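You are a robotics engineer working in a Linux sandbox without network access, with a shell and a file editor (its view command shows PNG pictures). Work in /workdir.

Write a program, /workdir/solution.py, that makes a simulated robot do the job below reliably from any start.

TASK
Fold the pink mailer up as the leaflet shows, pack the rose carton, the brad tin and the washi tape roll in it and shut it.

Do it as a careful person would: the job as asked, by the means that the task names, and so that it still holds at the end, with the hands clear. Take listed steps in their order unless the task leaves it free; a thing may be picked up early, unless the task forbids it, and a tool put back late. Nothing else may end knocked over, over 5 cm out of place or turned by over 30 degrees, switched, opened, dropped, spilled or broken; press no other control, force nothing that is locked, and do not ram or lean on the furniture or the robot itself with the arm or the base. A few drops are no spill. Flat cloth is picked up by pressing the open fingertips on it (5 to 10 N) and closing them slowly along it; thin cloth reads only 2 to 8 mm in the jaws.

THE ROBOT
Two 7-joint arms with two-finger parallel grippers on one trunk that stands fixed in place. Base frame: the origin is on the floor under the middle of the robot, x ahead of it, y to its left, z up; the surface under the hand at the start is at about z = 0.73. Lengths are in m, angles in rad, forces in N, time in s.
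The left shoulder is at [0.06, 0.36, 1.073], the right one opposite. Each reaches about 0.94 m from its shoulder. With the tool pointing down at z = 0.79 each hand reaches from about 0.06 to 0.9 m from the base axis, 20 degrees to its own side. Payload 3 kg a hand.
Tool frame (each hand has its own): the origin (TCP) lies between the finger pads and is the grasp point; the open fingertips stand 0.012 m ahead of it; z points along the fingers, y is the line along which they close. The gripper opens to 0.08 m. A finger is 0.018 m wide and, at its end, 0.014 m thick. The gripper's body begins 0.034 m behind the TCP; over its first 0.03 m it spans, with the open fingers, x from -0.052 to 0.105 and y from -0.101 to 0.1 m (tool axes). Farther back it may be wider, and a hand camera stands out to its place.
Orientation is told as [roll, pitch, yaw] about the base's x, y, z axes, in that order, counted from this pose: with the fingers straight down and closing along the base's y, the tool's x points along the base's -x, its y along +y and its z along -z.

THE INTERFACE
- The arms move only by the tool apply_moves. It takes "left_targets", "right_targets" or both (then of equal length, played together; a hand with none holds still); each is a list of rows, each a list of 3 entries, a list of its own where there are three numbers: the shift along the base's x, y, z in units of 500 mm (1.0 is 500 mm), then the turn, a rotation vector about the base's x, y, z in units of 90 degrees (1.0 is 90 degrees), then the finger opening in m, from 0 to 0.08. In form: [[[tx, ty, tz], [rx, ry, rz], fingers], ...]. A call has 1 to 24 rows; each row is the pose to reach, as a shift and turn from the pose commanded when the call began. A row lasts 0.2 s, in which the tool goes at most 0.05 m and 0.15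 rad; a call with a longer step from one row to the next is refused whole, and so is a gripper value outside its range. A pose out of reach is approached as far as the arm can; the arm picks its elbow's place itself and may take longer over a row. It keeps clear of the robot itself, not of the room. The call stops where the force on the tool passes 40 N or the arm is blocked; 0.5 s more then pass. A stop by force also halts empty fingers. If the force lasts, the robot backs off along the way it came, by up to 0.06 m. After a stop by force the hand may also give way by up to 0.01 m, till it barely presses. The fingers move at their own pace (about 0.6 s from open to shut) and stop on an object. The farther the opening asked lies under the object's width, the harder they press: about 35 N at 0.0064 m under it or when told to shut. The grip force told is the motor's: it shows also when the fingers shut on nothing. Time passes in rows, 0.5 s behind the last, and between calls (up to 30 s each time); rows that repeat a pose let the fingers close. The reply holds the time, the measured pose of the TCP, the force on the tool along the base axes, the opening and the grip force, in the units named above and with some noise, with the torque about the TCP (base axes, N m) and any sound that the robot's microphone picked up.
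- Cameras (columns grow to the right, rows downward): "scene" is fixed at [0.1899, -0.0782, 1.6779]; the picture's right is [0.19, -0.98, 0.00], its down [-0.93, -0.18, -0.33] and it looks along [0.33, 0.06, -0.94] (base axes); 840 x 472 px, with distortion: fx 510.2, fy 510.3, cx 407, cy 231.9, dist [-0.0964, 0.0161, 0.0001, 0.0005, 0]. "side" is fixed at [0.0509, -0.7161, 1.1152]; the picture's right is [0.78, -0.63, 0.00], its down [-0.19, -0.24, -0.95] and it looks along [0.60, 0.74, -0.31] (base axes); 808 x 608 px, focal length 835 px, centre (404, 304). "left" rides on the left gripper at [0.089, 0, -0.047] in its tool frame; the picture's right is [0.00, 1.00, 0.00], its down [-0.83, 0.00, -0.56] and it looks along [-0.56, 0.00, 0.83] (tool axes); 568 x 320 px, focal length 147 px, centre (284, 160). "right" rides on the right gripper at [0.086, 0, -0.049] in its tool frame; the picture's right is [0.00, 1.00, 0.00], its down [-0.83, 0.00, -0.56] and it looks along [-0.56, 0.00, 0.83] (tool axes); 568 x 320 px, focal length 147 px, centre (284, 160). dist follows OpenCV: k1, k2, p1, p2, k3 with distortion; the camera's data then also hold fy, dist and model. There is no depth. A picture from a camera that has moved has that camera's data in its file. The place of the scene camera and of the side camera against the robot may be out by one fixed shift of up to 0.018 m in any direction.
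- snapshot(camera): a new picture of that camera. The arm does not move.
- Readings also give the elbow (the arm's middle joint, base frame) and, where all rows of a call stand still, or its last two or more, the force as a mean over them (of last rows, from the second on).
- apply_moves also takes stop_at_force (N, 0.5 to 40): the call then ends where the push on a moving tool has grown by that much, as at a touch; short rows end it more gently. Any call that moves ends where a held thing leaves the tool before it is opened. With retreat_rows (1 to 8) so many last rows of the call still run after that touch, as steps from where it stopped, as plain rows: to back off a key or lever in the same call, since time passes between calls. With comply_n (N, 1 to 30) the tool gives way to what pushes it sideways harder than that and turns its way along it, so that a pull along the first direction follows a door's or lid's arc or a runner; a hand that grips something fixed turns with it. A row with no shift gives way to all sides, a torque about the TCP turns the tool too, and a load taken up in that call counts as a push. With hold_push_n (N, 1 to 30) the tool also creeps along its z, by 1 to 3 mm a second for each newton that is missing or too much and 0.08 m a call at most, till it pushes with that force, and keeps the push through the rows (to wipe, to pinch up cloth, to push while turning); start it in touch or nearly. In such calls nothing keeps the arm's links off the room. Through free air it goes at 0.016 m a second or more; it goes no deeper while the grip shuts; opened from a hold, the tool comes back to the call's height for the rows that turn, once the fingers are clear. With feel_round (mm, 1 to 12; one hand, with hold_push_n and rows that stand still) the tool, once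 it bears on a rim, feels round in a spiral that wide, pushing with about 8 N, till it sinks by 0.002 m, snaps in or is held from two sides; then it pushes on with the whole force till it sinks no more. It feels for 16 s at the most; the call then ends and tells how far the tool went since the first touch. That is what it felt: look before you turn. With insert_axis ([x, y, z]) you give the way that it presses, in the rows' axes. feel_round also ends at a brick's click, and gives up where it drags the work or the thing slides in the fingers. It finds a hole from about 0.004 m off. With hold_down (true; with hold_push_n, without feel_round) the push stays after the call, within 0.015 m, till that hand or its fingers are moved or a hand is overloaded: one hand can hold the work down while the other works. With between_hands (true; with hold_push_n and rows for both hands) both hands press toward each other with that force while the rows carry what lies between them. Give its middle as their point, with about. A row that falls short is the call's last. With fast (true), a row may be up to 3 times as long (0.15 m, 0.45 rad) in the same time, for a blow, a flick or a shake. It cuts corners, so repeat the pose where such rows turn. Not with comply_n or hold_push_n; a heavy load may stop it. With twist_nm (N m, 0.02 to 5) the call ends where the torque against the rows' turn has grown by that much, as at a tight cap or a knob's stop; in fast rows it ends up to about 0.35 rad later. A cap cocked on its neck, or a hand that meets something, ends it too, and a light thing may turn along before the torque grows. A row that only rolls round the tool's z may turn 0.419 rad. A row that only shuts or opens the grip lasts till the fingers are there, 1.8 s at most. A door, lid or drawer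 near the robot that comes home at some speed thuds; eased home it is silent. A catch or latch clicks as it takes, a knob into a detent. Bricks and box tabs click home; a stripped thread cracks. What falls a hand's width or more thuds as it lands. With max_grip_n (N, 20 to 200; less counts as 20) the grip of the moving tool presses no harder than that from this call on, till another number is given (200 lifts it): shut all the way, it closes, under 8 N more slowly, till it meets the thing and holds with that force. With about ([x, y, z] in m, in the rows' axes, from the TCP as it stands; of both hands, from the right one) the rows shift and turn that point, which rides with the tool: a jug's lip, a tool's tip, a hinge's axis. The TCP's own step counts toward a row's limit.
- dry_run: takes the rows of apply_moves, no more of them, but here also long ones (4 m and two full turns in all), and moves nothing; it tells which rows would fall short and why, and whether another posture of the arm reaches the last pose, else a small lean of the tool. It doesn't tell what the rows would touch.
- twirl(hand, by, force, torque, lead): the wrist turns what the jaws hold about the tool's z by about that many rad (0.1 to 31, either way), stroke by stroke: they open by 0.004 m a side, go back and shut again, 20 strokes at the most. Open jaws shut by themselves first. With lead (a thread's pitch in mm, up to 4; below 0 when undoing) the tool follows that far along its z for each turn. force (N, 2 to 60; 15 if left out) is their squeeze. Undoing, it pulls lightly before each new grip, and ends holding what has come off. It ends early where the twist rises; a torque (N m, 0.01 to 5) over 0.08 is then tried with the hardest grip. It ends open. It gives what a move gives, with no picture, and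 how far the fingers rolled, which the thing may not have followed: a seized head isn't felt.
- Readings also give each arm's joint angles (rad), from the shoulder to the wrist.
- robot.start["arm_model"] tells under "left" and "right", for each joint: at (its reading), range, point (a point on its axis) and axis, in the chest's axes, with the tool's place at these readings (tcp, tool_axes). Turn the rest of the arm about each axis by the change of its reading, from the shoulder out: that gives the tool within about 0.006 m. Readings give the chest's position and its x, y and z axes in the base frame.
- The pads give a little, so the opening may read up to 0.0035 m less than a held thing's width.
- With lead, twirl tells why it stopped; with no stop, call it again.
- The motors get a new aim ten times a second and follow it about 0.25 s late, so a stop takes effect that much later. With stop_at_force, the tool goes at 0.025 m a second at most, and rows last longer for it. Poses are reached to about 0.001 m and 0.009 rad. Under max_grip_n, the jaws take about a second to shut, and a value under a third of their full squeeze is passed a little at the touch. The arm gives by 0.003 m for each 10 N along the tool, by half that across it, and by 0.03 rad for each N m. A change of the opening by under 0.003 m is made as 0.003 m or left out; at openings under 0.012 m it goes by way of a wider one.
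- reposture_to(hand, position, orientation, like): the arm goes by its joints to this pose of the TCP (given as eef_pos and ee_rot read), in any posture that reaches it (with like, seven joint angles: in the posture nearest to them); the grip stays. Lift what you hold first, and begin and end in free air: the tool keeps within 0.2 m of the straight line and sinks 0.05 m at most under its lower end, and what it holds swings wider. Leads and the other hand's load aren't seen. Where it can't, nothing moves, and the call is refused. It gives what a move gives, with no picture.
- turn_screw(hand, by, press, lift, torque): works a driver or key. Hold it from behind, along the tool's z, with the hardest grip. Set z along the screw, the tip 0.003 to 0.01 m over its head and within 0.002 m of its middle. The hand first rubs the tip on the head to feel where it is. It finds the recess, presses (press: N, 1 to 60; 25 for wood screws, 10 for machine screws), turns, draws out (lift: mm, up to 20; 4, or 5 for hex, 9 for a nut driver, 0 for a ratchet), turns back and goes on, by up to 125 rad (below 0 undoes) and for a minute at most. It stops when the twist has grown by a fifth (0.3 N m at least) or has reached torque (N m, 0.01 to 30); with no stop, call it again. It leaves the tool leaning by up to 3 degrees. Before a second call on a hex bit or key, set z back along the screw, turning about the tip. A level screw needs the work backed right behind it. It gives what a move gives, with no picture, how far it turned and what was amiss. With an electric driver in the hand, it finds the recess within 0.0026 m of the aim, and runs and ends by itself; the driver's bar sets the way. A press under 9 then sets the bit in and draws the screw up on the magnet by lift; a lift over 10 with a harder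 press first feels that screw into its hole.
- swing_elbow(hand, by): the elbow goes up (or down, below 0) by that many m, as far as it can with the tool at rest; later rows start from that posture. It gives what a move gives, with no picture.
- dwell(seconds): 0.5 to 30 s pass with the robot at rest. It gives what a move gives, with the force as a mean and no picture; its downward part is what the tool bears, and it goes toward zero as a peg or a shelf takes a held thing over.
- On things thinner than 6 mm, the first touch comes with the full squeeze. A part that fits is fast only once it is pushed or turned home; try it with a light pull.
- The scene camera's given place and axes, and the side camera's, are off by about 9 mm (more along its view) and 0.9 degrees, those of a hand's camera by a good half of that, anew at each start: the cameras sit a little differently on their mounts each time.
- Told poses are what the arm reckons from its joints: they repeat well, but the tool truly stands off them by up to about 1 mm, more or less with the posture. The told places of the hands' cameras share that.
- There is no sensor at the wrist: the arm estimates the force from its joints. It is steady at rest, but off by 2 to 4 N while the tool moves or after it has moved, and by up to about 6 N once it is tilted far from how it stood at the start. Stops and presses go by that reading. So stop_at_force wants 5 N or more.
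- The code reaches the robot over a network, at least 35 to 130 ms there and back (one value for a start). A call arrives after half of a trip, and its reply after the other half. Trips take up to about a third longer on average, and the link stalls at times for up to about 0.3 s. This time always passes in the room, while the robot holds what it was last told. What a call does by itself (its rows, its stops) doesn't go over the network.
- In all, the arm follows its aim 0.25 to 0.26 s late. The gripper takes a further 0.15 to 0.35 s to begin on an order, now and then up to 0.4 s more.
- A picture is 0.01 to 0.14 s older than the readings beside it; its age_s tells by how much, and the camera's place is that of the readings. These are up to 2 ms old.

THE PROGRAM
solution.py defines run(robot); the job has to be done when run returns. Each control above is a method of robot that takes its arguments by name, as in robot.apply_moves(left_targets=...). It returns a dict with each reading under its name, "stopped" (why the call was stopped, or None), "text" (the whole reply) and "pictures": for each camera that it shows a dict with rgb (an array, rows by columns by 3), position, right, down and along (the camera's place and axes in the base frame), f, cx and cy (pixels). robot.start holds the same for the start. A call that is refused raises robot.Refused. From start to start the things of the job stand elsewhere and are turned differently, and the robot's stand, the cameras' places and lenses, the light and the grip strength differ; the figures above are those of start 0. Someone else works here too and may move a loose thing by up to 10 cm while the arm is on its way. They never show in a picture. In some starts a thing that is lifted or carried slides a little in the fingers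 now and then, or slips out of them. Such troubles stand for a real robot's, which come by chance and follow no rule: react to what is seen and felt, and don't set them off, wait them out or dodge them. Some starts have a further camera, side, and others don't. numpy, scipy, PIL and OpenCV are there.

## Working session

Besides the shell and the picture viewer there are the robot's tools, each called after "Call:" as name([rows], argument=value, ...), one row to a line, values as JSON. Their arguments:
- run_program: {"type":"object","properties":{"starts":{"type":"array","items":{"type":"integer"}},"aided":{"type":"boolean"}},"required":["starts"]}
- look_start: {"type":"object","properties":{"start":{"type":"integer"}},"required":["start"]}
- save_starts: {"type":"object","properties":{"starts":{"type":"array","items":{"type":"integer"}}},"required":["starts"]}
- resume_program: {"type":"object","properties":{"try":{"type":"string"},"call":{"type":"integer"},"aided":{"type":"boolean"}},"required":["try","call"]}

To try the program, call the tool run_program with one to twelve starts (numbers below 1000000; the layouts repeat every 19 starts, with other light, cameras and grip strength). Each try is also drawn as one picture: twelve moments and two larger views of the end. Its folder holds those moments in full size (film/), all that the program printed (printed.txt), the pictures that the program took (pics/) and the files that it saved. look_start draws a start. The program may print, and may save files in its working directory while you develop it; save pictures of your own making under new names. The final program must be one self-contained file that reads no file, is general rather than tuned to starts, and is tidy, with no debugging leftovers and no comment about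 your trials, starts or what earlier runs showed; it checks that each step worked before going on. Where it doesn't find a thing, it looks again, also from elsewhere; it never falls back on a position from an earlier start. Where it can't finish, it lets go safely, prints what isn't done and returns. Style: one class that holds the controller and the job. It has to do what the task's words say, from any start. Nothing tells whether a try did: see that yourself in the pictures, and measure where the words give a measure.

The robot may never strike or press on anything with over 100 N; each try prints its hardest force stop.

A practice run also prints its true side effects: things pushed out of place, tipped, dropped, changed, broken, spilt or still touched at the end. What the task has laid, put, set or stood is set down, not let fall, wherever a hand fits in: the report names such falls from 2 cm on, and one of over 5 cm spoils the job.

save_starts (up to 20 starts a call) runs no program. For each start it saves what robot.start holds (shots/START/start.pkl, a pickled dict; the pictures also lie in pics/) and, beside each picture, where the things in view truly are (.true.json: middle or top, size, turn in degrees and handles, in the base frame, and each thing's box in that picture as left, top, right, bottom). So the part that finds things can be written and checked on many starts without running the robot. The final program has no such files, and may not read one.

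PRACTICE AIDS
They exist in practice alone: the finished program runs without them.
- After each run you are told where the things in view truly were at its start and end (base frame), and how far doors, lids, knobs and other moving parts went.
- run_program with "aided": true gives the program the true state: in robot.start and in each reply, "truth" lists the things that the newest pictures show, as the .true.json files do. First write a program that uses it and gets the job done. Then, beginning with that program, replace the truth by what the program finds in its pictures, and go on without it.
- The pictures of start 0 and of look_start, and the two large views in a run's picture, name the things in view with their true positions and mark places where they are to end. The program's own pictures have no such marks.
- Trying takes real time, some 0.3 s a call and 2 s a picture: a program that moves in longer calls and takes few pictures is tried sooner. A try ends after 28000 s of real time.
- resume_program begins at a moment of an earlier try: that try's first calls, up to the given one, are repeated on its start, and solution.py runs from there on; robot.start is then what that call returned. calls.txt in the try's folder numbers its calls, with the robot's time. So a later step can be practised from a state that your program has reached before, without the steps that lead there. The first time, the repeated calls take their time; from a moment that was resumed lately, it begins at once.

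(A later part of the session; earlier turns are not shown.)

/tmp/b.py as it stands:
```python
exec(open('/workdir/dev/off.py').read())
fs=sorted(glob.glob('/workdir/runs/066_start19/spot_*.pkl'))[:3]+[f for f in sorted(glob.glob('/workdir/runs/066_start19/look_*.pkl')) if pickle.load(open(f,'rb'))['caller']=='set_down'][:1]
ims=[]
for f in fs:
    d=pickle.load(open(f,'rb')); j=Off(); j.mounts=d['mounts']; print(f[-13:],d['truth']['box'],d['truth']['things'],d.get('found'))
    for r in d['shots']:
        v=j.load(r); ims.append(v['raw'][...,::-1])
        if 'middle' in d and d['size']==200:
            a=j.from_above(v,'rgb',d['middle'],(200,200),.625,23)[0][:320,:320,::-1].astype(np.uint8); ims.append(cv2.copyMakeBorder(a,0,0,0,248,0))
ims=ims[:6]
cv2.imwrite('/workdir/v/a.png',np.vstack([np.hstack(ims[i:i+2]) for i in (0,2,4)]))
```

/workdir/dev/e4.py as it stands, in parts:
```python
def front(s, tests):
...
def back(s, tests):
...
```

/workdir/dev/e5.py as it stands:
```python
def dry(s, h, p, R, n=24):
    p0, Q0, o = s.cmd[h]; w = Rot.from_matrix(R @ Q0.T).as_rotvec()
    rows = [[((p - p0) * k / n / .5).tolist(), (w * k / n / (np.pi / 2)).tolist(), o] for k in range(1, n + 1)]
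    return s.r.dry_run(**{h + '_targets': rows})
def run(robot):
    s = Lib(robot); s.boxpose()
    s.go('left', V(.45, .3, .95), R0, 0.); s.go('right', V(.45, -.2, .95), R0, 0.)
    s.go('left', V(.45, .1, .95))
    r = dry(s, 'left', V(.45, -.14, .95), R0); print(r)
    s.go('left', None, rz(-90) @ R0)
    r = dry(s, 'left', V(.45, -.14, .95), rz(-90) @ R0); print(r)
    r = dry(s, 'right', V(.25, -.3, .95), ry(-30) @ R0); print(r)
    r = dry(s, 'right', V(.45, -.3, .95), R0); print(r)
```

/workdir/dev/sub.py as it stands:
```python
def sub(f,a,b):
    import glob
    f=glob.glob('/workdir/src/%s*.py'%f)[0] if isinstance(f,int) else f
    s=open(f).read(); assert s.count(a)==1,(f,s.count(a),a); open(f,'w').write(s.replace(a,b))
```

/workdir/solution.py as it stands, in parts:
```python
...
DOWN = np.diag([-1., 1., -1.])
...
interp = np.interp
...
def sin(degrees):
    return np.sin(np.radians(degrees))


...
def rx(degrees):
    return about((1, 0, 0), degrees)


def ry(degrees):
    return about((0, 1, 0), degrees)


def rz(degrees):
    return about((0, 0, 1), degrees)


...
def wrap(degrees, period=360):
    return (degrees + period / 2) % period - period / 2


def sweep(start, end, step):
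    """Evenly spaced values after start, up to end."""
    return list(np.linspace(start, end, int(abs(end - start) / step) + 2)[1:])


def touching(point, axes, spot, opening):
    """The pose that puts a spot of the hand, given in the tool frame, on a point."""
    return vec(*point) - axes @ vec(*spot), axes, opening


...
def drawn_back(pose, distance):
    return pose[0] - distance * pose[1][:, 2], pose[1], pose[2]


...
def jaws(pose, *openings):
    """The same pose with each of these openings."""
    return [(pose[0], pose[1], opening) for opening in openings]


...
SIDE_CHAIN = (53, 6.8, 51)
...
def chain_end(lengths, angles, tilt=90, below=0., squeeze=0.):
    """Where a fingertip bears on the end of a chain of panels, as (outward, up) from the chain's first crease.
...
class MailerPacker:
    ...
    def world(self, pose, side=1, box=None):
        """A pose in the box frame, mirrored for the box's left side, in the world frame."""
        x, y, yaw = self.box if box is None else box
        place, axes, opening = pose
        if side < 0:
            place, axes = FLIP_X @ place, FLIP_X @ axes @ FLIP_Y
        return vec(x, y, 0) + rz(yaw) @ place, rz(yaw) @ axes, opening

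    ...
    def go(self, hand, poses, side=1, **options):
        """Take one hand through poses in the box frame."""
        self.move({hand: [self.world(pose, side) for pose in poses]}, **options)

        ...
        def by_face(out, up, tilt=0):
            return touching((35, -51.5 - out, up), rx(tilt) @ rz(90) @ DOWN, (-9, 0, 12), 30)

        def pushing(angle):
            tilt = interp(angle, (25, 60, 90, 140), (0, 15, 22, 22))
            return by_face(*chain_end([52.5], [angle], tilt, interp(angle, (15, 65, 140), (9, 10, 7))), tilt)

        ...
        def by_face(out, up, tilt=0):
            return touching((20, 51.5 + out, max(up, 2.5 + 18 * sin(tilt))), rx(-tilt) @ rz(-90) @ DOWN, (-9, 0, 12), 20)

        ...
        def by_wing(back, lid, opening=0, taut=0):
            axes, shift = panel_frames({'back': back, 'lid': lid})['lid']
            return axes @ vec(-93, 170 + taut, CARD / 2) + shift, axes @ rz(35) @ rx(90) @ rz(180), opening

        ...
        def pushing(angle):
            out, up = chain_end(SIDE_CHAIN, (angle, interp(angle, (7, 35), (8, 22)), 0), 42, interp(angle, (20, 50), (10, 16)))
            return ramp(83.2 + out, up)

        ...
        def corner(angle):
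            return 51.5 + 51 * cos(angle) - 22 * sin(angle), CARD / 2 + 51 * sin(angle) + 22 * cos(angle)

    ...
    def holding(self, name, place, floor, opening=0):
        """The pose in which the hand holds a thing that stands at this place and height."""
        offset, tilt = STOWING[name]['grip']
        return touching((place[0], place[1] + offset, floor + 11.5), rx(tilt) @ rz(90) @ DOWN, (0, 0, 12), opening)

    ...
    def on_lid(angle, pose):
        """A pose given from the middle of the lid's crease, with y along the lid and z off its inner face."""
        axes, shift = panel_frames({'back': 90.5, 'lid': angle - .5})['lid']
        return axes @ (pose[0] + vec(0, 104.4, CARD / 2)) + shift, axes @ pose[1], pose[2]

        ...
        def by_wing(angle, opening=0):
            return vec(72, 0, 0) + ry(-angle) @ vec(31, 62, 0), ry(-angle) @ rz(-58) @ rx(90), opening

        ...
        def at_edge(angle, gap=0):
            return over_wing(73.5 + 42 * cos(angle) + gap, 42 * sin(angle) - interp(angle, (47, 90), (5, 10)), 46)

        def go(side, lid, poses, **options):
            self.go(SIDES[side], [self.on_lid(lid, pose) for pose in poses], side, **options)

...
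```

```bash
cd /workdir && cat -n src/6_shut.py | cut -c4- ; cat src/7_run.py; cat /tmp/e4.py
```

```text
  1	    # ------------------------------------------------------------------ packing
  2	
  3	    def in_box(self, place):
  4	        return (rz(-self.box[2]) @ (vec(*place[:2], 0) - vec(*self.box[:2], 0)))[:2]
  5	
  6	    def inside(self, place):
  7	        return bool(np.all(np.abs(self.in_box(place)) < (66, 42)))
  8	
  9	    def packing_spot(self):
 10	        """Well forward on the table, since the hands will reach far behind the lid."""
 11	        return vec(*self.free_spot((465, -60), 70, 185, 225, 260, nearest=465), self.box[2] + wrap(-90 - self.box[2]))
 12	
 13	    def set_out(self):
 14	        """Whether the mailer stands free, and clear of the things that are still to be taken."""
 15	        return not self.holder and self.lies_at(self.packing_spot(), 35, 25, 12)
 16	
 17	    def overlook(self, place, height, size):
 18	        """Look for the things from nearly straight above a place."""
 19	        eye = place[0], place[1] + .3 * height, height
 20	        self.swing_to('left', touching(eye, rz(-90) @ DOWN, (89, 0, -47), 80), 35)
 21	        self.spot_things(place, size)
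 22	
 23	    def find_thing(self, name):
 24	        """Look for a thing on and beyond the board, in the mailer and all round it, unless it has been seen lately."""
 25	        places = [] if self.board is None else [self.board, self.board + (0, 140)]
 26	        places += [self.box[:2] + offset for offset in ((0, 0), (0, 190), (130, 300), (-90, 300), (0, 430), (-110, 60))]
 27	        for place in places:
 28	            if name not in self.things:
 29	                self.overlook(place, 300, 400)
 30	        if name not in self.things:
 31	            raise RuntimeError(f'the {name} was not found')
 32	
 33	    def choose_grip(self, name):
 34	        """A frame at a thing, with its X along a line on which the fingers have room to close, and the width there."""
 35	        def room(grip):
 36	            reach = (rz(self.box[2] + grip[0]) @ vec(grip[1] / 2 + 16, 0, 0))[:2]
 37	            fingers = place[:2] - reach, place[:2] + reach
 38	            others = [other[:2] for key, other in self.things.items() if key != name]
 39	            return min(0, *[np.linalg.norm(finger - other) - 38 for finger in fingers for other in others],
 40	                       *[(np.abs(self.in_box(finger)) - (102, 72)).max() for finger in fingers])
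 41	
 42	        place, (length, width) = self.things[name], THINGS[name]
 43	        if length == width:
 44	            grips = [(turn, width) for turn in (0, -45, 45, -80, -100)]
 45	        else:
 46	            grips = [(wrap(place[2] + turn - self.box[2] + 45, 180) - 45, size) for turn, size in ((90, width), (0, length))]
 47	        turn, size = grips[0] if self.inside(place) else max(grips, key=room)
 48	        return vec(*place[:2], self.box[2] + turn), size
 49	
 50	    def holding(self, name, place, floor, opening=0):
 51	        """The pose in which the hand holds a thing that stands at this place and height."""
 52	        offset, tilt = STOWING[name]['grip']
 53	        return touching((place[0], place[1] + offset, floor + 11.5), rx(tilt) @ rz(90) @ DOWN, (0, 0, 12), opening)
 54	
 55	    def pick_up(self, name):
 56	        """Take a thing lightly by its upper half. Tells the pose in which it was taken, and the width that is held."""
 57	        def above(height, room=18):
 58	            frame, size = self.choose_grip(name)
 59	            return self.world(self.holding(name, (0, 0), self.things[name][3] + height, size + room), box=frame)
 60	
 61	        within = self.inside(self.things[name])
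 62	        self.swing_to('left', above(90), 25)
 63	        for _ in range(0 if within else 4):
 64	            hover, expected = above(55), self.things.pop(name)
 65	            self.move({'left': [hover]})
 66	            self.spot_things(expected, 280)
 67	            if name not in self.things or not self.set_out():
 68	                raise RuntimeError(f'the {name} is no longer where it was')
 69	            if np.linalg.norm(above(55)[0] - hover[0]) < 15:
 70	                break
 71	        near, grasp = (above(height, 8 if within else 18) for height in (50 if within else 16, 0))
 72	        width = self.choose_grip(name)[1]
 73	        del self.things[name]
 74	        self.move({'left': [near]}, step=25)
 75	        if self.lower('left', grasp) > 3:
 76	            raise RuntimeError(f'the fingers did not get down beside the {name}')
 77	        self.move({'left': jaws(grasp, 0, 0)}, max_grip_n=20)
 78	        if abs(self.measured('left')[2] - width) > 6:
 79	            raise RuntimeError(f'the jaws did not close on the {name}')
 80	        return jaws(grasp, 0)[0], width
 81	
 82	    def lane(self, name, grasp):
 83	        """Low poses from where a thing was taken to the box's left wall, which keep the hand off the open lid."""
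 84	        x, y = self.in_box(grasp[0])
 85	        if x > -160 and y < 200:
 86	            return [shifted(grasp, z=28)]
 87	        outward = rz(self.box[2]) @ vec(min(-235 - x, 0), 0, 28)
 88	        return [shifted(grasp, z=28), shifted(grasp, *outward)] + [
 89	            self.world(self.holding(name, (side, STOWING[name]['over'][1]), 34)) for side in (-235, -150)]
 90	
 91	    def set_down(self, name, grasp):
 92	        """Carry the thing low to the box, lift it over the wall into the free part, and slide it to its place."""
 93	        over, goal, expected = STOWING[name]['over'], STOWING[name]['goal'], self.box.copy()
 94	        self.move({'left': self.lane(name, grasp)}, step=25)
 95	        self.lift('left', 100 - self.aim['left'][0][2], step=25)
 96	        self.go('left', [self.holding(name, over, 78)], step=25)
 97	        self.look()
 98	        if not self.lies_at(expected, 15, 15, 10):
 99	            raise RuntimeError('the mailer has been moved')
100	        self.go('left', [self.holding(name, over, floor) for floor in (78, 32)], step=20)
101	        high = self.lower('left', self.world(self.holding(name, over, 5)))
102	        if high > 9 or self.measured('left')[2] < 30:
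103	            raise RuntimeError(f'the {name} did not get down into the box')
104	        self.go('left', [self.holding(name, place, high + floor) for place, floor in ((over, 5.5), (goal, 5), (goal, 3.7))],
105	                step=4)
106	
107	    def aside(self, grasp):
108	        """A pose beside a grasp, across the line of the jaws and away from whatever stands nearest."""
109	        offset = min((grasp[0][:2] - other[:2] for other in (self.box, *self.things.values())), key=np.linalg.norm)
110	        across = np.cross(grasp[1][:, 1], vec(0, 0, 1))
111	        return shifted(grasp, *(25 * np.sign(across[:2] @ offset) * across))
112	
113	    def stow(self, name):
114	        """Put a thing into the box, or back where it was if it does not go in.
115	
116	        A carton that only leaves room for a grip on its ends is just set aside, to be taken again by its sides."""
117	        def release(room):
118	            self.laden = False
119	            loose = jaws(self.aim['left'], width + room)[0]
120	            self.move({'left': [loose] * 3 + [shifted(loose, z=85)]}, step=20)
121	            self.move({'left': jaws(self.aim['left'], 0, 0, 0)}, max_grip_n=200)
122	
123	        def put_by(way, pose):
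124	            self.move({'left': way + [shifted(pose, z=12)]}, step=25)
125	            self.lower('left', shifted(pose, z=-BOARD))
126	            release(8)
127	
128	        grasp, width = self.pick_up(name)
129	        self.laden = True
130	        if width > THINGS[name][1]:
131	            put_by([shifted(grasp, z=12)], self.aside(grasp))
132	            return
133	        try:
134	            self.set_down(name, grasp)
135	        except RuntimeError:
136	            if self.measured('left')[2] > 30:
137	                way = [self.aim['left']] + self.lane(name, grasp)[::-1]
138	                put_by([shifted(pose, z=100 - pose[0][2]) for pose in way], grasp)
139	            raise
140	        release(4)
141	        if name == 'rose carton':
142	            self.go('left', [self.holding(name, (22, 26), floor) for floor in (50, 3.5)], step=20)
143	            self.go('left', [self.holding(name, (-4.5, 26), 3.5)], step=5)
144	            self.go('left', [self.holding(name, (6, 26), floor) for floor in (3.5, 90)], step=30)
145	
146	    def stowed(self, name):
147	        """Whether a thing was seen in the box, at its place or where no grip could bring it nearer."""
148	        if name not in self.things or not self.inside(self.things[name]):
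149	            return False
150	        place = self.in_box(self.things[name])
151	        return abs(place[0]) > 26 or name != 'rose carton' and np.linalg.norm(place - STOWING[name]['goal']) < 9
152	
153	    def pack(self, name):
154	        """Put a thing into the box, and see that it is there."""
155	        self.find_thing(name)
156	        if self.set_out() and not self.stowed(name):
157	            self.stow(name)
158	            self.overlook(self.box, 230, 200)
159	            self.look()
160	        if self.stowed(name):
161	            self.packed.add(name)
162	
163	    # ------------------------------------------------------------------ shutting
164	
165	    @staticmethod
166	    def on_lid(angle, pose):
167	        """A pose given from the middle of the lid's crease, with y along the lid and z off its inner face."""
168	        axes, shift = panel_frames({'back': 90.5, 'lid': angle - .5})['lid']
169	        return axes @ (pose[0] + vec(0, 104.4, CARD / 2)) + shift, axes @ pose[1], pose[2]
170	
171	    def fold_flaps(self):
172	        """Crease the tuck so that it stays springy, and squeeze both wings flat so that they stay square."""
173	        def by_wing(angle, opening=0):
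174	            return vec(72, 0, 0) + ry(-angle) @ vec(31, 62, 0), ry(-angle) @ rz(-58) @ rx(90), opening
175	
176	        def by_tuck(angle, opening=0):
177	            return vec(20, 99.6, 0) + rx(angle) @ vec(0, 38, 0), rx(angle + 90), opening
178	
179	        def over_wing(x, z, opening):
180	            return touching((x, 62, z), rz(-66) @ rx(90), (-8.7, opening / 2, 11.7), opening)
181	
182	        def at_edge(angle, gap=0):
183	            return over_wing(73.5 + 42 * cos(angle) + gap, 42 * sin(angle) - interp(angle, (47, 90), (5, 10)), 46)
184	
185	        def go(side, lid, poses, **options):
186	            self.go(SIDES[side], [self.on_lid(lid, pose) for pose in poses], side, **options)
187	
188	        def together(paths, **options):
189	            self.move({SIDES[side]: [self.world(self.on_lid(*pair), side) for pair in path]
190	                       for side, path in paths.items()}, **options)
191	
192	        def take_wing(side, lid):
193	            grip = self.on_lid(lid, by_wing(wings[side], 50))
194	            self.swing_to(SIDES[side], self.world(drawn_back(grip, 70), side), 25)
195	            self.go(SIDES[side], [grip], side, step=20)
196	            self.pinch(SIDES[side], grip, side)
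197	
198	        def crease_tuck(side):
199	            go(-side, -15, [by_wing(wings[-side])])
200	            self.swing_to(SIDES[side], self.world(self.on_lid(-15, drawn_back(by_tuck(0, 40), 60)), side))
201	            go(side, -15, [by_tuck(0, 40)], step=20)
202	            self.pinch(SIDES[side], self.on_lid(-15, by_tuck(0, 40)), side)
203	            bends = [(interp(a, (0, 84), (-15, -40)), a) for a in sweep(0, 84, 8) + [70, 56, 42]]
204	            together({-side: [(lid, by_wing(wings[-side])) for lid, _ in bends],
205	                      side: [(lid, by_tuck(a)) for lid, a in bends]})
206	            self.folds['tuck'], clear = 38, drawn_back(by_tuck(42, 25), 40)
207	            go(side, bends[-1][0], jaws(by_tuck(42), 15, 25, 25) + [clear, shifted(clear, x=100)], step=25)
208	
209	        def flatten_wing(side):
210	            name, first = f'{SIDES[side]} wing', 35 if wings[side] < 75 else 88
211	            if wings[side] < 75:
212	                go(side, -35, [by_wing(a) for a in sweep(wings[side], 75, 9) + [62, 49, 36]] + jaws(by_wing(36), 15, 25, 25)
213	                   + [drawn_back(by_wing(36, 25), 36), at_edge(35, 22)], step=20, turn_step=4.6)
214	                self.folds[name] = 35
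215	            else:
216	                self.swing_to(SIDES[side], self.world(self.on_lid(-35, at_edge(first, 70)), side))
217	                go(side, -35, [at_edge(first, 22)], step=20)
218	            go(side, -35, [at_edge(first, 3)] + [at_edge(a) for a in [first] + sweep(first, 94, 7)], step=8)
219	            squeeze = (62, 30, 40), (54, 26, 32), (46, 20, 24), (42, 14, 17), (42, 8, 10)
220	            go(side, -35, [over_wing(*place) for place in squeeze] + jaws(over_wing(42, 6.5, 8), 0, 0, 0), step=5)
221	            if self.measured(SIDES[side])[2] < 4.3 or self.measured(SIDES[-side])[2] < 1.5:
222	                raise RuntimeError(f'the {name} is not squeezed against the lid')
223	            self.folds[name] = 97
224	
225	        wings = {side: self.folds[f'{hand} wing'] * (self.folds[f'{hand} wing'] > 12) for side, hand in SIDES.items()}
226	        keeper = -1 if wings[-1] < 75 else 1
227	        take_wing(keeper, max(self.folds['lid'], -40))
228	        if self.folds['tuck'] < 20:
229	            crease_tuck(-keeper)
230	        go(keeper, -35, [by_wing(wings[keeper])])
231	        if wings[-keeper] < 75:
232	            take_wing(-keeper, -35)
233	        flatten_wing(-keeper)
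234	        flatten_wing(keeper)
235	        away = [(-35, over_wing(42, opening - 3, opening)) for opening in (20, 30, 42, 56)]
236	        away += [(-35, over_wing(100, 53, 56)), (-35, over_wing(160, 53, 56))]
237	        together(dict.fromkeys(SIDES, away), step=14)
238	        self.folds['lid'] = -35
239	        self.stand_back(*HANDS)
240	        self.look('lid', 'tuck', *WINGS)
241	
242	    def shut_lid(self):
243	        """With the box pinned, swing the lid over, pinch the tuck in behind the front wall and press the lid home."""
244	        def pin(height, x=79):
245	            return touching((x, -17, height), ry(78) @ DOWN, (-8.7, 0, 11.7), 38)
246	
247	        def shoving(lid, along=0, gap=0, x=-45):
248	            axes = rx(90 + interp(lid, (-32, 0, 46), (-8, -38, -86)))
249	            return self.on_lid(lid, touching((x, along + interp(lid, (-32, 0), (94, 84)), -1.5 - gap), axes, (0, 14, 12), 0))
250	
251	        def astride(lid, opening, slant, along=68):
252	            return self.on_lid(lid, touching((-45, along, -1.5), rx(90 + slant), (0, -opening / 2, 12), opening))
253	
254	        def wedging(lid, tuck):
255	            span = vec(31.6 + 29 * cos(tuck) + 1.5 * sin(tuck), 29 * sin(tuck) - 1.5 * cos(tuck) + 1.5)
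256	            return astride(lid, np.hypot(*span), -np.degrees(np.arctan2(*span)))
257	
258	        def tuck_in():
259	            half = max(lid + 2, 46)
260	            self.swing_to('right', self.world(shifted(shoving(lid, 8, 10, 120), z=60)))
261	            self.swing_to('left', self.world(pin(110, 140), -1), 40)
262	            self.look()
263	            self.pin_down('left', pin(56), 15, -1)
264	            self.go('right', [shoving(lid, 8, 10, 105), shoving(lid, 8, 10), shoving(lid, 0, 8)], step=30)
265	            self.go('right', [shoving(angle) for angle in [lid] + sweep(lid, half, 5.3)])
266	            self.go('right', [astride(half, 0, -92, 70), astride(half, 30, -94, 69), astride(half, 58, -92),
267	                              astride(half, 60, -82), wedging(half, 36)])
268	            self.go('right', [wedging(max(half, interp(a, (38, 116), (46, 54))), a) for a in [38] + sweep(38, 116, 5)])
269	            self.go('right', [wedging(a, interp(a, (65, 70), (116, 108))) for a in sweep(max(half, 54), 70, 1.8)])
270	            self.go('right', [astride(71, 44, -44), astride(72, 50, -56), astride(74, 50, -72), astride(75, 50, -84)])
271	            self.go('left', [pin(58)], -1, step=4)
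272	            self.go('left', [pin(62, 110)], -1, step=10)
273	            self.go('right', [astride(76, 48, -96), astride(78, 30, -98), astride(80, 12, -96)])
274	
275	        lid = self.folds['lid']
276	        if lid < 60:
277	            tuck_in()
278	        else:
279	            self.swing_to('right', self.world(shifted(astride(60, 12, -96), z=60)))
280	            self.go('right', [astride(angle, 12, -96) for angle in sweep(52, 80, 4)])
281	        self.go('right', [astride(84, 12, -93), shifted(astride(90, 12, -90), z=4)])
282	        self.press_down('right', self.force('right')[2] + 14, 20, step=2)
283	        self.lid_home = self.measured('right')[0][2] - self.world(astride(90, 12, -90))[0][2] < 2.5
284	        self.let_up('right')
285	        if lid < 60:
286	            self.go('left', [pin(130, 160)], -1)
287	        self.folds.update({'lid': 90, 'tuck': 89})
288	        self.stand_back(*HANDS)
289	        self.look('lid', *WINGS)
290	
    # ------------------------------------------------------------------ the job

    def let_go(self):
        """Take the load off both hands, open them and draw them away from the mailer."""
        if self.pressing:
            self.relax(self.pressing)
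        self.holder, self.pressing, self.laden = None, None, False
        for hand in sorted(HANDS, key=lambda hand: hand == self.anchor):
            pose = drawn_back(self.measured(hand), 3)[:2] + (min(self.measured(hand)[2] + 36, 80),)
            with suppress(RuntimeError):
                self.move({hand: jaws(pose, self.aim[hand][2])}, leeway=100)
                self.move({hand: [pose] * 4 + [drawn_back(pose, 50)]}, step=10, leeway=100, max_grip_n=200)

    def recover(self):
        """Let go, and measure the mailer afresh, from other places if need be."""
        self.let_go()
        self.things = {}
        creased = {name for name, angle in self.folds.items() if abs(angle) > 3} | {'front', 'back', 'lid'}
        for turn in (0, 50, -50):
            with suppress(RuntimeError):
                self.stand_back(*HANDS)
                if turn:
                    self.move({hand: [self.vantage(hand, (480, self.box[1]), 150, 270, turn)] for hand in HANDS})
                self.look(*(name for name in self.folds if name in creased and not self.fixed(name)), stray=32)
                for side, name in SIDES.items():
                    if self.folds[f'{name} outer'] > 78:
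                        self.note_latch(side)
                self.stand_back(*HANDS)
                return
        raise RuntimeError('the mailer is no longer found')

    def steps(self):
        """The job in its order: whether each step is seen to be done, its purpose, and the call that does it."""
        def bent(least, *names):
            return all(self.folds[name] > least for name in names)

        ears = {side: (f'{name} front ear', f'{name} back ear') for side, name in SIDES.items()}
        side_up = {side: bent(30, f'{name} outer') for side, name in SIDES.items()}
        walls_up = any(bent(30, ear) for ear in ears[-1] + ears[1])
        yield bent(25, 'front') or self.lies_at(self.blank_spot('front'), 15, 10, 7), 'turn the blank', self.turn_blank
        yield walls_up or bent(60, 'front'), 'raise the front wall', self.raise_front
        yield walls_up or bent(60, 'back'), 'raise the back wall', self.raise_back
        for side in (1, -1):
            done = side_up[side] or side in self.swept and bent(55, *ears[side])
            yield done, f'fold the {SIDES[side]} ears in', self.fold_ears, side
        for side in (-1, 1):
            yield side_up[side], f'raise the {SIDES[side]} wall', self.raise_side, side
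        for side in (1, -1):
            yield side in self.locked, f'roll the {SIDES[side]} wall in', self.roll_side_in, side
        closing = any(bent(20, name) for name in ('lid', *WINGS))
        yield closing or self.set_out(), 'set the box out', self.put_back, self.packing_spot(), -1
        for name in THINGS:
            yield name in self.packed, f'pack the {name}', self.pack, name
        yield bent(20, 'lid') or bent(80, *WINGS), 'fold the flaps', self.fold_flaps
        yield self.lid_home and bent(76, 'lid'), 'shut the lid', self.shut_lid

    def next_step(self):
        return next((step for done, *step in self.steps() if not done), None)

    def work(self):
        """Do the first step that is not done, till none is left."""
        tries = Counter()
        for what, step, *arguments in iter(self.next_step, None):
            tries[what] += 1
            if tries[what] > ATTEMPTS:
                raise RuntimeError(f'could not {what}')
            try:
                step(*arguments)
            except RuntimeError as trouble:
                print(f'While trying to {what}: {trouble}')
                self.recover()
        if min(self.folds[name] for name in WINGS) < 30:
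            raise RuntimeError('a wing of the lid has stayed outside the box')

    def run(self):
        try:
            self.find_blank()
            self.work()
        except RuntimeError as trouble:
            print(f'Not done: {trouble}')
            self.let_go()
        else:
            print('The mailer is folded, packed and shut.')


def run(robot):
    MailerPacker(robot).run()
import sys,re; sys.path.insert(0,'/workdir/dev')
from sub import sub
def between(f,a,b,new):
    import glob
    f=glob.glob('/workdir/src/%s*.py'%f)[0]; s=open(f).read(); assert s.count(a)==1,(a,s.count(a)); i=s.index(a); j=s.index(b,i) if b else len(s); open(f,'w').write(s[:i]+new+s[j:])
```

```bash
cd /workdir && cat /tmp/e4.py > /tmp/e5.py && cat >> /tmp/e5.py <<'EOF'

sub(5,'''            point = 134 + gap, ends[side] * (63 + gap), table[hands[side]] + height
            return self.world(touching(point, rz(180) @ DOWN, (0, 0, 12), 0), side, self.box + share * (goal - self.box))
''','''            point = 134 + gap, ends[side] * (63 + gap), table[hands[side]] + height
            box = self.box + share * (goal - self.box)
            return self.world(touching(point, rz(180) @ DOWN, (0, 0, 12), 0), side, box)
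''')
sub(5,'''        self.go('left', [pushing(angle) for angle in sweep(15, 153, 4) + [153] * 3 + sweep(153, 60, 8)] + [by_face(50, 130)])
''','''        angles = sweep(15, 153, 4) + [153] * 3 + sweep(153, 60, 8)
        self.go('left', [pushing(angle) for angle in angles] + [by_face(50, 130)])
''')
sub(5,'''            return touching((20, 51.5 + out, max(up, 2.5 + 18 * sin(tilt))), rx(-tilt) @ rz(-90) @ DOWN, (-9, 0, 12), 20)
''','''            point = 20, 51.5 + out, max(up, 2.5 + 18 * sin(tilt))
            return touching(point, rx(-tilt) @ rz(-90) @ DOWN, (-9, 0, 12), 20)
''')
sub(5,'''            out, up = chain_end(SIDE_CHAIN, (angle, interp(angle, (7, 35), (8, 22)), 0), 42, interp(angle, (20, 50), (10, 16)))
''','''            shape = angle, interp(angle, (7, 35), (8, 22)), 0
            out, up = chain_end(SIDE_CHAIN, shape, 42, interp(angle, (20, 50), (10, 16)))
''')
sub(5,'''            front, back = (corner(interp(share, (0, .65), (min(self.folds[name], 84), 90))) for name in ('front', 'back'))
''','''            front, back = (corner(interp(share, (0, .65), (min(self.folds[name], 84), 90)))
                           for name in ('front', 'back'))
''')
sub(5,'''            return touching(point, ry(-20) @ DOWN, (0, 0, 12), min(80, front[0] + back[0] - 7) - max(0, share - .65) * 36)
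''','''            opening = min(80, front[0] + back[0] - 7) - max(0, share - .65) * 36
            return touching(point, ry(-20) @ DOWN, (0, 0, 12), opening)
''')
sub(6,'''            grips = [(wrap(place[2] + turn - self.box[2] + 45, 180) - 45, size) for turn, size in ((90, width), (0, length))]
''','''            grips = [(wrap(place[2] + turn - self.box[2] + 53, 180) - 53, size)
                     for turn, size in ((90, width), (0, length))]
''')
sub(6,'''        self.go('left', [self.holding(name, place, high + floor) for place, floor in ((over, 5.5), (goal, 5), (goal, 3.7))],
                step=4)
''','''        slide = (over, 5.5), (goal, 5), (goal, 3.7)
        self.go('left', [self.holding(name, place, high + floor) for place, floor in slide], step=4)
''')
sub(6,'''                go(side, -35, [by_wing(a) for a in sweep(wings[side], 75, 9) + [62, 49, 36]] + jaws(by_wing(36), 15, 25, 25)
                   + [drawn_back(by_wing(36, 25), 36), at_edge(35, 22)], step=20, turn_step=4.6)
''','''                bending = [by_wing(a) for a in sweep(wings[side], 75, 9) + [62, 49, 36]]
                leaving = jaws(by_wing(36), 15, 25, 25) + [drawn_back(by_wing(36, 25), 36), at_edge(35, 22)]
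                go(side, -35, bending + leaving, step=20, turn_step=4.6)
''')
sub(6,'''            return self.on_lid(lid, touching((x, along + interp(lid, (-32, 0), (94, 84)), -1.5 - gap), axes, (0, 14, 12), 0))
''','''            point = x, along + interp(lid, (-32, 0), (94, 84)), -1.5 - gap
            return self.on_lid(lid, touching(point, axes, (0, 14, 12), 0))
''')
EOF
python3 /tmp/e5.py && awk 'length>120 {print FILENAME": "FNR": "length}' src/*.py; python3 dev/b.py final && python3 dev/fake.py 480 180 -450 480 -60 -120 | tail -5; python3 dev/b.py final; wc solution.py; tail -25 solution.py; python3 -m pyflakes solution.py 2>&1 | head
```

```text
      ! hand 2.50 shut_lid:1482 > tuck_in:1475  | self.go('right', [astride(71, 44, -44), astride(72, 50, -56), astride(74, 50, -7
      ! hand 2.50 shut_lid:1482 > tuck_in:1476  | self.go('left', [pin(58)], -1, step=4)
      ! hand 10.25 shut_lid:1482 > tuck_in:1477  | self.go('left', [pin(62, 110)], -1, step=10)
      ! hand 12.63 shut_lid:1493 > stand_back:792  | self.swing_to(hand, self.vantage(hand, (max(self.box[0], 400), self.box[1])), 40
The mailer is folded, packed and shut.
 1584 10016 85267 solution.py
        for what, step, *arguments in iter(self.next_step, None):
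            tries[what] += 1
            if tries[what] > ATTEMPTS:
                raise RuntimeError(f'could not {what}')
            try:
                step(*arguments)
            except RuntimeError as trouble:
                print(f'While trying to {what}: {trouble}')
                self.recover()
        if min(self.folds[name] for name in WINGS) < 30:
            raise RuntimeError('a wing of the lid has stayed outside the box')

    def run(self):
        try:
            self.find_blank()
            self.work()
        except RuntimeError as trouble:
            print(f'Not done: {trouble}')
            self.let_go()
        else:
            print('The mailer is folded, packed and shut.')


def run(robot):
    MailerPacker(robot).run()
python3.13: No module named pyflakes
```

Call:
run_program(starts=[160,161,162,163,164,165,166,167,168,169,170,171])

```text
start 160: the program ran to its end; ended at 1156 s after 725 calls; force stops 0; side effects: none; picture: runs/074_start160/film.png
truly, at the start (base frame, m): pink mailer middle [0.42, -0.23, 0.731], turned -39.0 degrees; rose carton middle [0.389, 0.141, 0.746], turned 92.0 degrees; pink mailer inside top [0.422, -0.226, 0.733], turned -39.0 degrees; brad tin middle [0.479, 0.134, 0.746], turned 86.0 degrees; washi tape roll middle [0.568, 0.127, 0.746], turned 86.0 degrees; small project board middle [0.479, 0.134, 0.733], turned 86.0 degrees; pink mailer right inner wall middle [0.551, -0.336, 0.731], turned to -0.0 degrees (shut 90.0, open 0.0); pink mailer right back ear middle [0.547, -0.234, 0.731], turned to 0.0 degrees (shut 90.0, open 0.0); pink mailer right wall top middle [0.529, -0.317, 0.731], turned to -0.0 degrees (shut 90.0, open 0.0); pink mailer right outer wall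 middle [0.505, -0.299, 0.731], turned to -0.0 degrees (shut 90.0, open 0.0); pink mailer right lid wing middle [0.588, -0.166, 0.731], turned to 0.0 degrees (shut 90.0, open 0.0); mailer leaflet middle [0.842, -0.18, 0.863], turned -89.0 degrees; pink mailer tuck flap middle [0.562, -0.053, 0.731], turned to -0.0 degrees (shut 90.0, open 0.0); pink mailer right front ear middle [0.451, -0.353, 0.731], turned to -0.0 degrees (shut 90.0, open 0.0); pink mailer back wall middle [0.469, -0.169, 0.731], turned to -0.0 degrees (shut 90.0, open 0.0); pink mailer left lid wing middle [0.446, -0.052, 0.731], turned to 0.0 degrees (shut 90.0, open 0.0)
truly, at the end (base frame, m): pink mailer middle [0.42, -0.165, 0.732], turned -55.0 degrees; rose carton middle [0.417, -0.121, 0.744], turned -145.0 degrees; pink mailer inside top [0.424, -0.163, 0.733], turned -55.0 degrees; brad tin middle [0.459, -0.172, 0.743], turned 117.0 degrees; washi tape roll middle [0.413, -0.179, 0.743], turned 120.0 degrees; pink mailer tuck flap middle [0.379, -0.194, 0.849], turned to 28.4 degrees (shut 90.0, open 0.0); pink mailer right lid wing middle [0.458, -0.221, 0.801], turned to 103.1 degrees (shut 90.0, open 0.0); pink mailer left lid wing middle [0.379, -0.107, 0.8], turned to 91.9 degrees (shut 90.0, open 0.0); pink mailer right wall top middle [0.466, -0.231, 0.785], turned to 89.8 degrees (shut 90.0, open 0.0); pink mailer left wall top middle [0.375, -0.099, 0.784], turned to 94.9 degrees (shut 90.0, open 0.0); pink mailer lid middle [0.429, -0.159, 0.815], turned to 51.1 degrees (shut 90.0, open 0.0); pink mailer right front ear middle [0.442, -0.248, 0.756], turned to 89.4 degrees (shut 90.0, open 0.0); pink mailer left back ear middle [0.398, -0.083, 0.756], turned to 89.4 degrees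 (shut 90.0, open 0.0); pink mailer right outer wall middle [0.468, -0.234, 0.758], turned to 89.5 degrees (shut 90.0, open 0.0); pink mailer right inner wall middle [0.464, -0.228, 0.759], turned to 89.4 degrees (shut 90.0, open 0.0); pink mailer left outer wall middle [0.373, -0.097, 0.758], turned to 89.5 degrees (shut 90.0, open 0.0)
truly, parts that move: pink mailer right inner wall turns from 90 (shut) to 0 (open) degrees: -0 at the start, -0 to 100.8 on the way, 89.4 at the end; pink mailer right back ear turns from 90 (shut) to 0 (open) degrees: 0 at the start, -12 to 114.9 on the way, 89.4 at the end; pink mailer right wall top turns from 90 (shut) to 0 (open) degrees: -0 at the start, -0 to 99.1 on the way, 89.8 at the end; pink mailer right outer wall turns from 90 (shut) to 0 (open) degrees: -0 at the start, -0 to 90.6 on the way, 89.5 at the end; pink mailer right lid wing turns from 90 (shut) to 0 (open) degrees: 0 at the start, 0 to 172 on the way, 103.1 at the end; pink mailer tuck flap turns from 90 (shut) to 0 (open) degrees: -0 at the start, -0 to 42.7 on the way, 28.4 at the end; pink mailer right front ear turns from 90 (shut) to 0 (open) degrees: -0 at the start, -25.3 to 117.3 on the way, 89.4 at the end; pink mailer back wall turns from 90 (shut) to 0 (open) degrees: -0 at the start, -0 to 149.6 on the way, 91.1 at the end
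While trying to roll the left wall in: the mailer is not seen as expected
Not done: could not shut the lid

start 161: the program ran to its end; ended at 832 s after 530 calls; force stops 0; side effects: none; picture: runs/074_start161/film.png
truly, at the start (base frame, m): pink mailer middle [0.523, -0.247, 0.731], turned -114.0 degrees; rose carton middle [0.543, 0.024, 0.746], turned -174.0 degrees; pink mailer inside top [0.527, -0.249, 0.733], turned -114.0 degrees; brad tin middle [0.544, 0.114, 0.746], turned 180.0 degrees; washi tape roll middle [0.544, 0.204, 0.746], turned 180.0 degrees; pink mailer right outer wall middle [0.478, -0.348, 0.731], turned to -0.0 degrees (shut 90.0, open 0.0); pink mailer right back ear middle [0.551, -0.372, 0.731], turned to 0.0 degrees (shut 90.0, open 0.0); pink mailer right wall top middle [0.466, -0.375, 0.731], turned to -0.0 degrees (shut 90.0, open 0.0); small project board middle [0.544, 0.114, 0.733], turned 180.0 degrees; pink mailer back wall middle [0.594, -0.279, 0.731], turned to -0.0 degrees (shut 90.0, open 0.0); pink mailer right inner wall middle [0.454, -0.401, 0.731], turned to -0.0 degrees (shut 90.0, open 0.0); pink mailer right front ear middle [0.411, -0.309, 0.731], turned to -0.0 degrees (shut 90.0, open 0.0); pink mailer front wall middle [0.452, -0.215, 0.731], turned to 0.0 degrees (shut 90.0, open 0.0); pink mailer right lid wing middle [0.628, -0.394, 0.731], turned to 0.0 degrees (shut 90.0, open 0.0); pink mailer lid middle [0.664, -0.31, 0.731], turned to -0.0 degrees (shut 90.0, open 0.0); pink mailer left back ear middle [0.635, -0.185, 0.731], turned to 0.0 degrees (shut 90.0, open 0.0)
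truly, at the end (base frame, m): pink mailer middle [0.47, -0.248, 0.731], turned -90.0 degrees; rose carton middle [0.49, -0.21, 0.743], turned -180.0 degrees; pink mailer inside top [0.474, -0.248, 0.733], turned -90.0 degrees; brad tin middle [0.496, -0.271, 0.743], turned 179.0 degrees; washi tape roll middle [0.455, -0.253, 0.743], turned 180.0 degrees; pink mailer right wall top middle [0.47, -0.328, 0.785], turned to 80.0 degrees (shut 90.0, open 0.0); pink mailer left wall top middle [0.47, -0.167, 0.784], turned to 94.8 degrees (shut 90.0, open 0.0); pink mailer right outer wall middle [0.47, -0.331, 0.758], turned to 89.6 degrees (shut 90.0, open 0.0); pink mailer left outer wall middle [0.47, -0.164, 0.758], turned to 89.5 degrees (shut 90.0, open 0.0); pink mailer right inner wall middle [0.47, -0.324, 0.76], turned to 99.1 degrees (shut 90.0, open 0.0); pink mailer left lid wing middle [0.471, -0.176, 0.763], turned to 91.7 degrees (shut 90.0, open 0.0); pink mailer right lid wing middle [0.47, -0.315, 0.764], turned to 103.3 degrees (shut 90.0, open 0.0); pink mailer left inner wall middle [0.47, -0.171, 0.758], turned to 84.4 degrees (shut 90.0, open 0.0); pink mailer right front ear middle [0.44, -0.328, 0.757], turned to 89.4 degrees (shut 90.0, open 0.0); pink mailer left front ear middle [0.441, -0.167, 0.757], turned to 89.4 degrees (shut 90.0, open 0.0); pink mailer right back ear middle [0.498, -0.328, 0.756], turned to 89.5 degrees (shut 90.0, open 0.0)
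truly, parts that move: pink mailer right outer wall turns from 90 (shut) to 0 (open) degrees: -0 at the start, -0 to 90.6 on the way, 89.6 at the end; pink mailer right back ear turns from 90 (shut) to 0 (open) degrees: 0 at the start, -11.6 to 116.7 on the way, 89.5 at the end; pink mailer right wall top turns from 90 (shut) to 0 (open) degrees: -0 at the start, -0 to 98.8 on the way, 80 at the end; pink mailer back wall turns from 90 (shut) to 0 (open) degrees: -0 at the start, -0 to 149.4 on the way, 91.2 at the end; pink mailer right inner wall turns from 90 (shut) to 0 (open) degrees: -0 at the start, -0 to 108 on the way, 99.1 at the end; pink mailer right front ear turns from 90 (shut) to 0 (open) degrees: -0 at the start, -24.5 to 116.8 on the way, 89.4 at the end; pink mailer front wall turns from 90 (shut) to 0 (open) degrees: 0 at the start, 0 to 145.9 on the way, 89.2 at the end; pink mailer right lid wing turns from 90 (shut) to 0 (open) degrees: 0 at the start, -0.5 to 172 on the way, 103.3 at the end
While trying to pack the brad tin: the jaws did not close on the brad tin
The mailer is folded, packed and shut.

start 162: the program ran to its end; ended at 834 s after 553 calls; force stops 1, the hardest at 43 N; side effects: none; picture: runs/074_start162/film.png
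truly, at the start (base frame, m): pink mailer middle [0.334, -0.061, 0.731], turned -78.0 degrees; rose carton middle [0.476, 0.39, 0.746], turned 4.0 degrees; pink mailer inside top [0.338, -0.06, 0.733], turned -78.0 degrees; brad tin middle [0.472, 0.3, 0.746], turned -2.0 degrees; washi tape roll middle [0.469, 0.21, 0.746], turned -2.0 degrees; mailer leaflet middle [0.756, -0.04, 0.863], turned -84.0 degrees; pink mailer tuck flap middle [0.556, -0.015, 0.731], turned to -0.0 degrees (shut 90.0, open 0.0); small project board middle [0.472, 0.3, 0.733], turned -2.0 degrees; pink mailer lid middle [0.485, -0.03, 0.731], turned to -0.0 degrees (shut 90.0, open 0.0); pink mailer right lid wing middle [0.504, -0.119, 0.731], turned to 0.0 degrees (shut 90.0, open 0.0); pink mailer left lid wing middle [0.467, 0.06, 0.731], turned to 0.0 degrees (shut 90.0, open 0.0); pink mailer back wall middle [0.41, -0.045, 0.731], turned to -0.0 degrees (shut 90.0, open 0.0); pink mailer right back ear middle [0.429, -0.146, 0.731], turned to 0.0 degrees (shut 90.0, open 0.0); pink mailer left back ear middle [0.388, 0.055, 0.731], turned to 0.0 degrees (shut 90.0, open 0.0); pink mailer right outer wall middle [0.356, -0.169, 0.731], turned to -0.0 degrees (shut 90.0, open 0.0); pink mailer right wall top middle [0.362, -0.198, 0.731], turned to -0.0 degrees (shut 90.0, open 0.0)
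truly, at the end (base frame, m): pink mailer middle [0.473, -0.061, 0.731], turned -90.0 degrees; rose carton middle [0.49, -0.024, 0.743], turned 1.0 degrees; pink mailer inside top [0.477, -0.061, 0.733], turned -90.0 degrees; brad tin middle [0.493, -0.086, 0.743], turned -6.0 degrees; washi tape roll middle [0.453, -0.066, 0.743], turned -5.0 degrees; pink mailer right wall top middle [0.473, -0.142, 0.785], turned to 89.8 degrees (shut 90.0, open 0.0); pink mailer left wall top middle [0.473, 0.019, 0.784], turned to 94.8 degrees (shut 90.0, open 0.0); pink mailer left outer wall middle [0.473, 0.022, 0.758], turned to 89.5 degrees (shut 90.0, open 0.0); pink mailer right outer wall middle [0.473, -0.145, 0.758], turned to 89.5 degrees (shut 90.0, open 0.0); pink mailer left lid wing middle [0.474, 0.01, 0.763], turned to 93.3 degrees (shut 90.0, open 0.0); pink mailer right inner wall middle [0.473, -0.138, 0.759], turned to 89.5 degrees (shut 90.0, open 0.0); pink mailer left inner wall middle [0.473, 0.015, 0.758], turned to 84.4 degrees (shut 90.0, open 0.0); pink mailer right lid wing middle [0.473, -0.129, 0.764], turned to 103.3 degrees (shut 90.0, open 0.0); pink mailer left front ear middle [0.444, 0.019, 0.757], turned to 89.4 degrees (shut 90.0, open 0.0); pink mailer right front ear middle [0.443, -0.141, 0.757], turned to 89.4 degrees (shut 90.0, open 0.0); pink mailer left back ear middle [0.502, 0.019, 0.756], turned to 89.4 degrees (shut 90.0, open 0.0)
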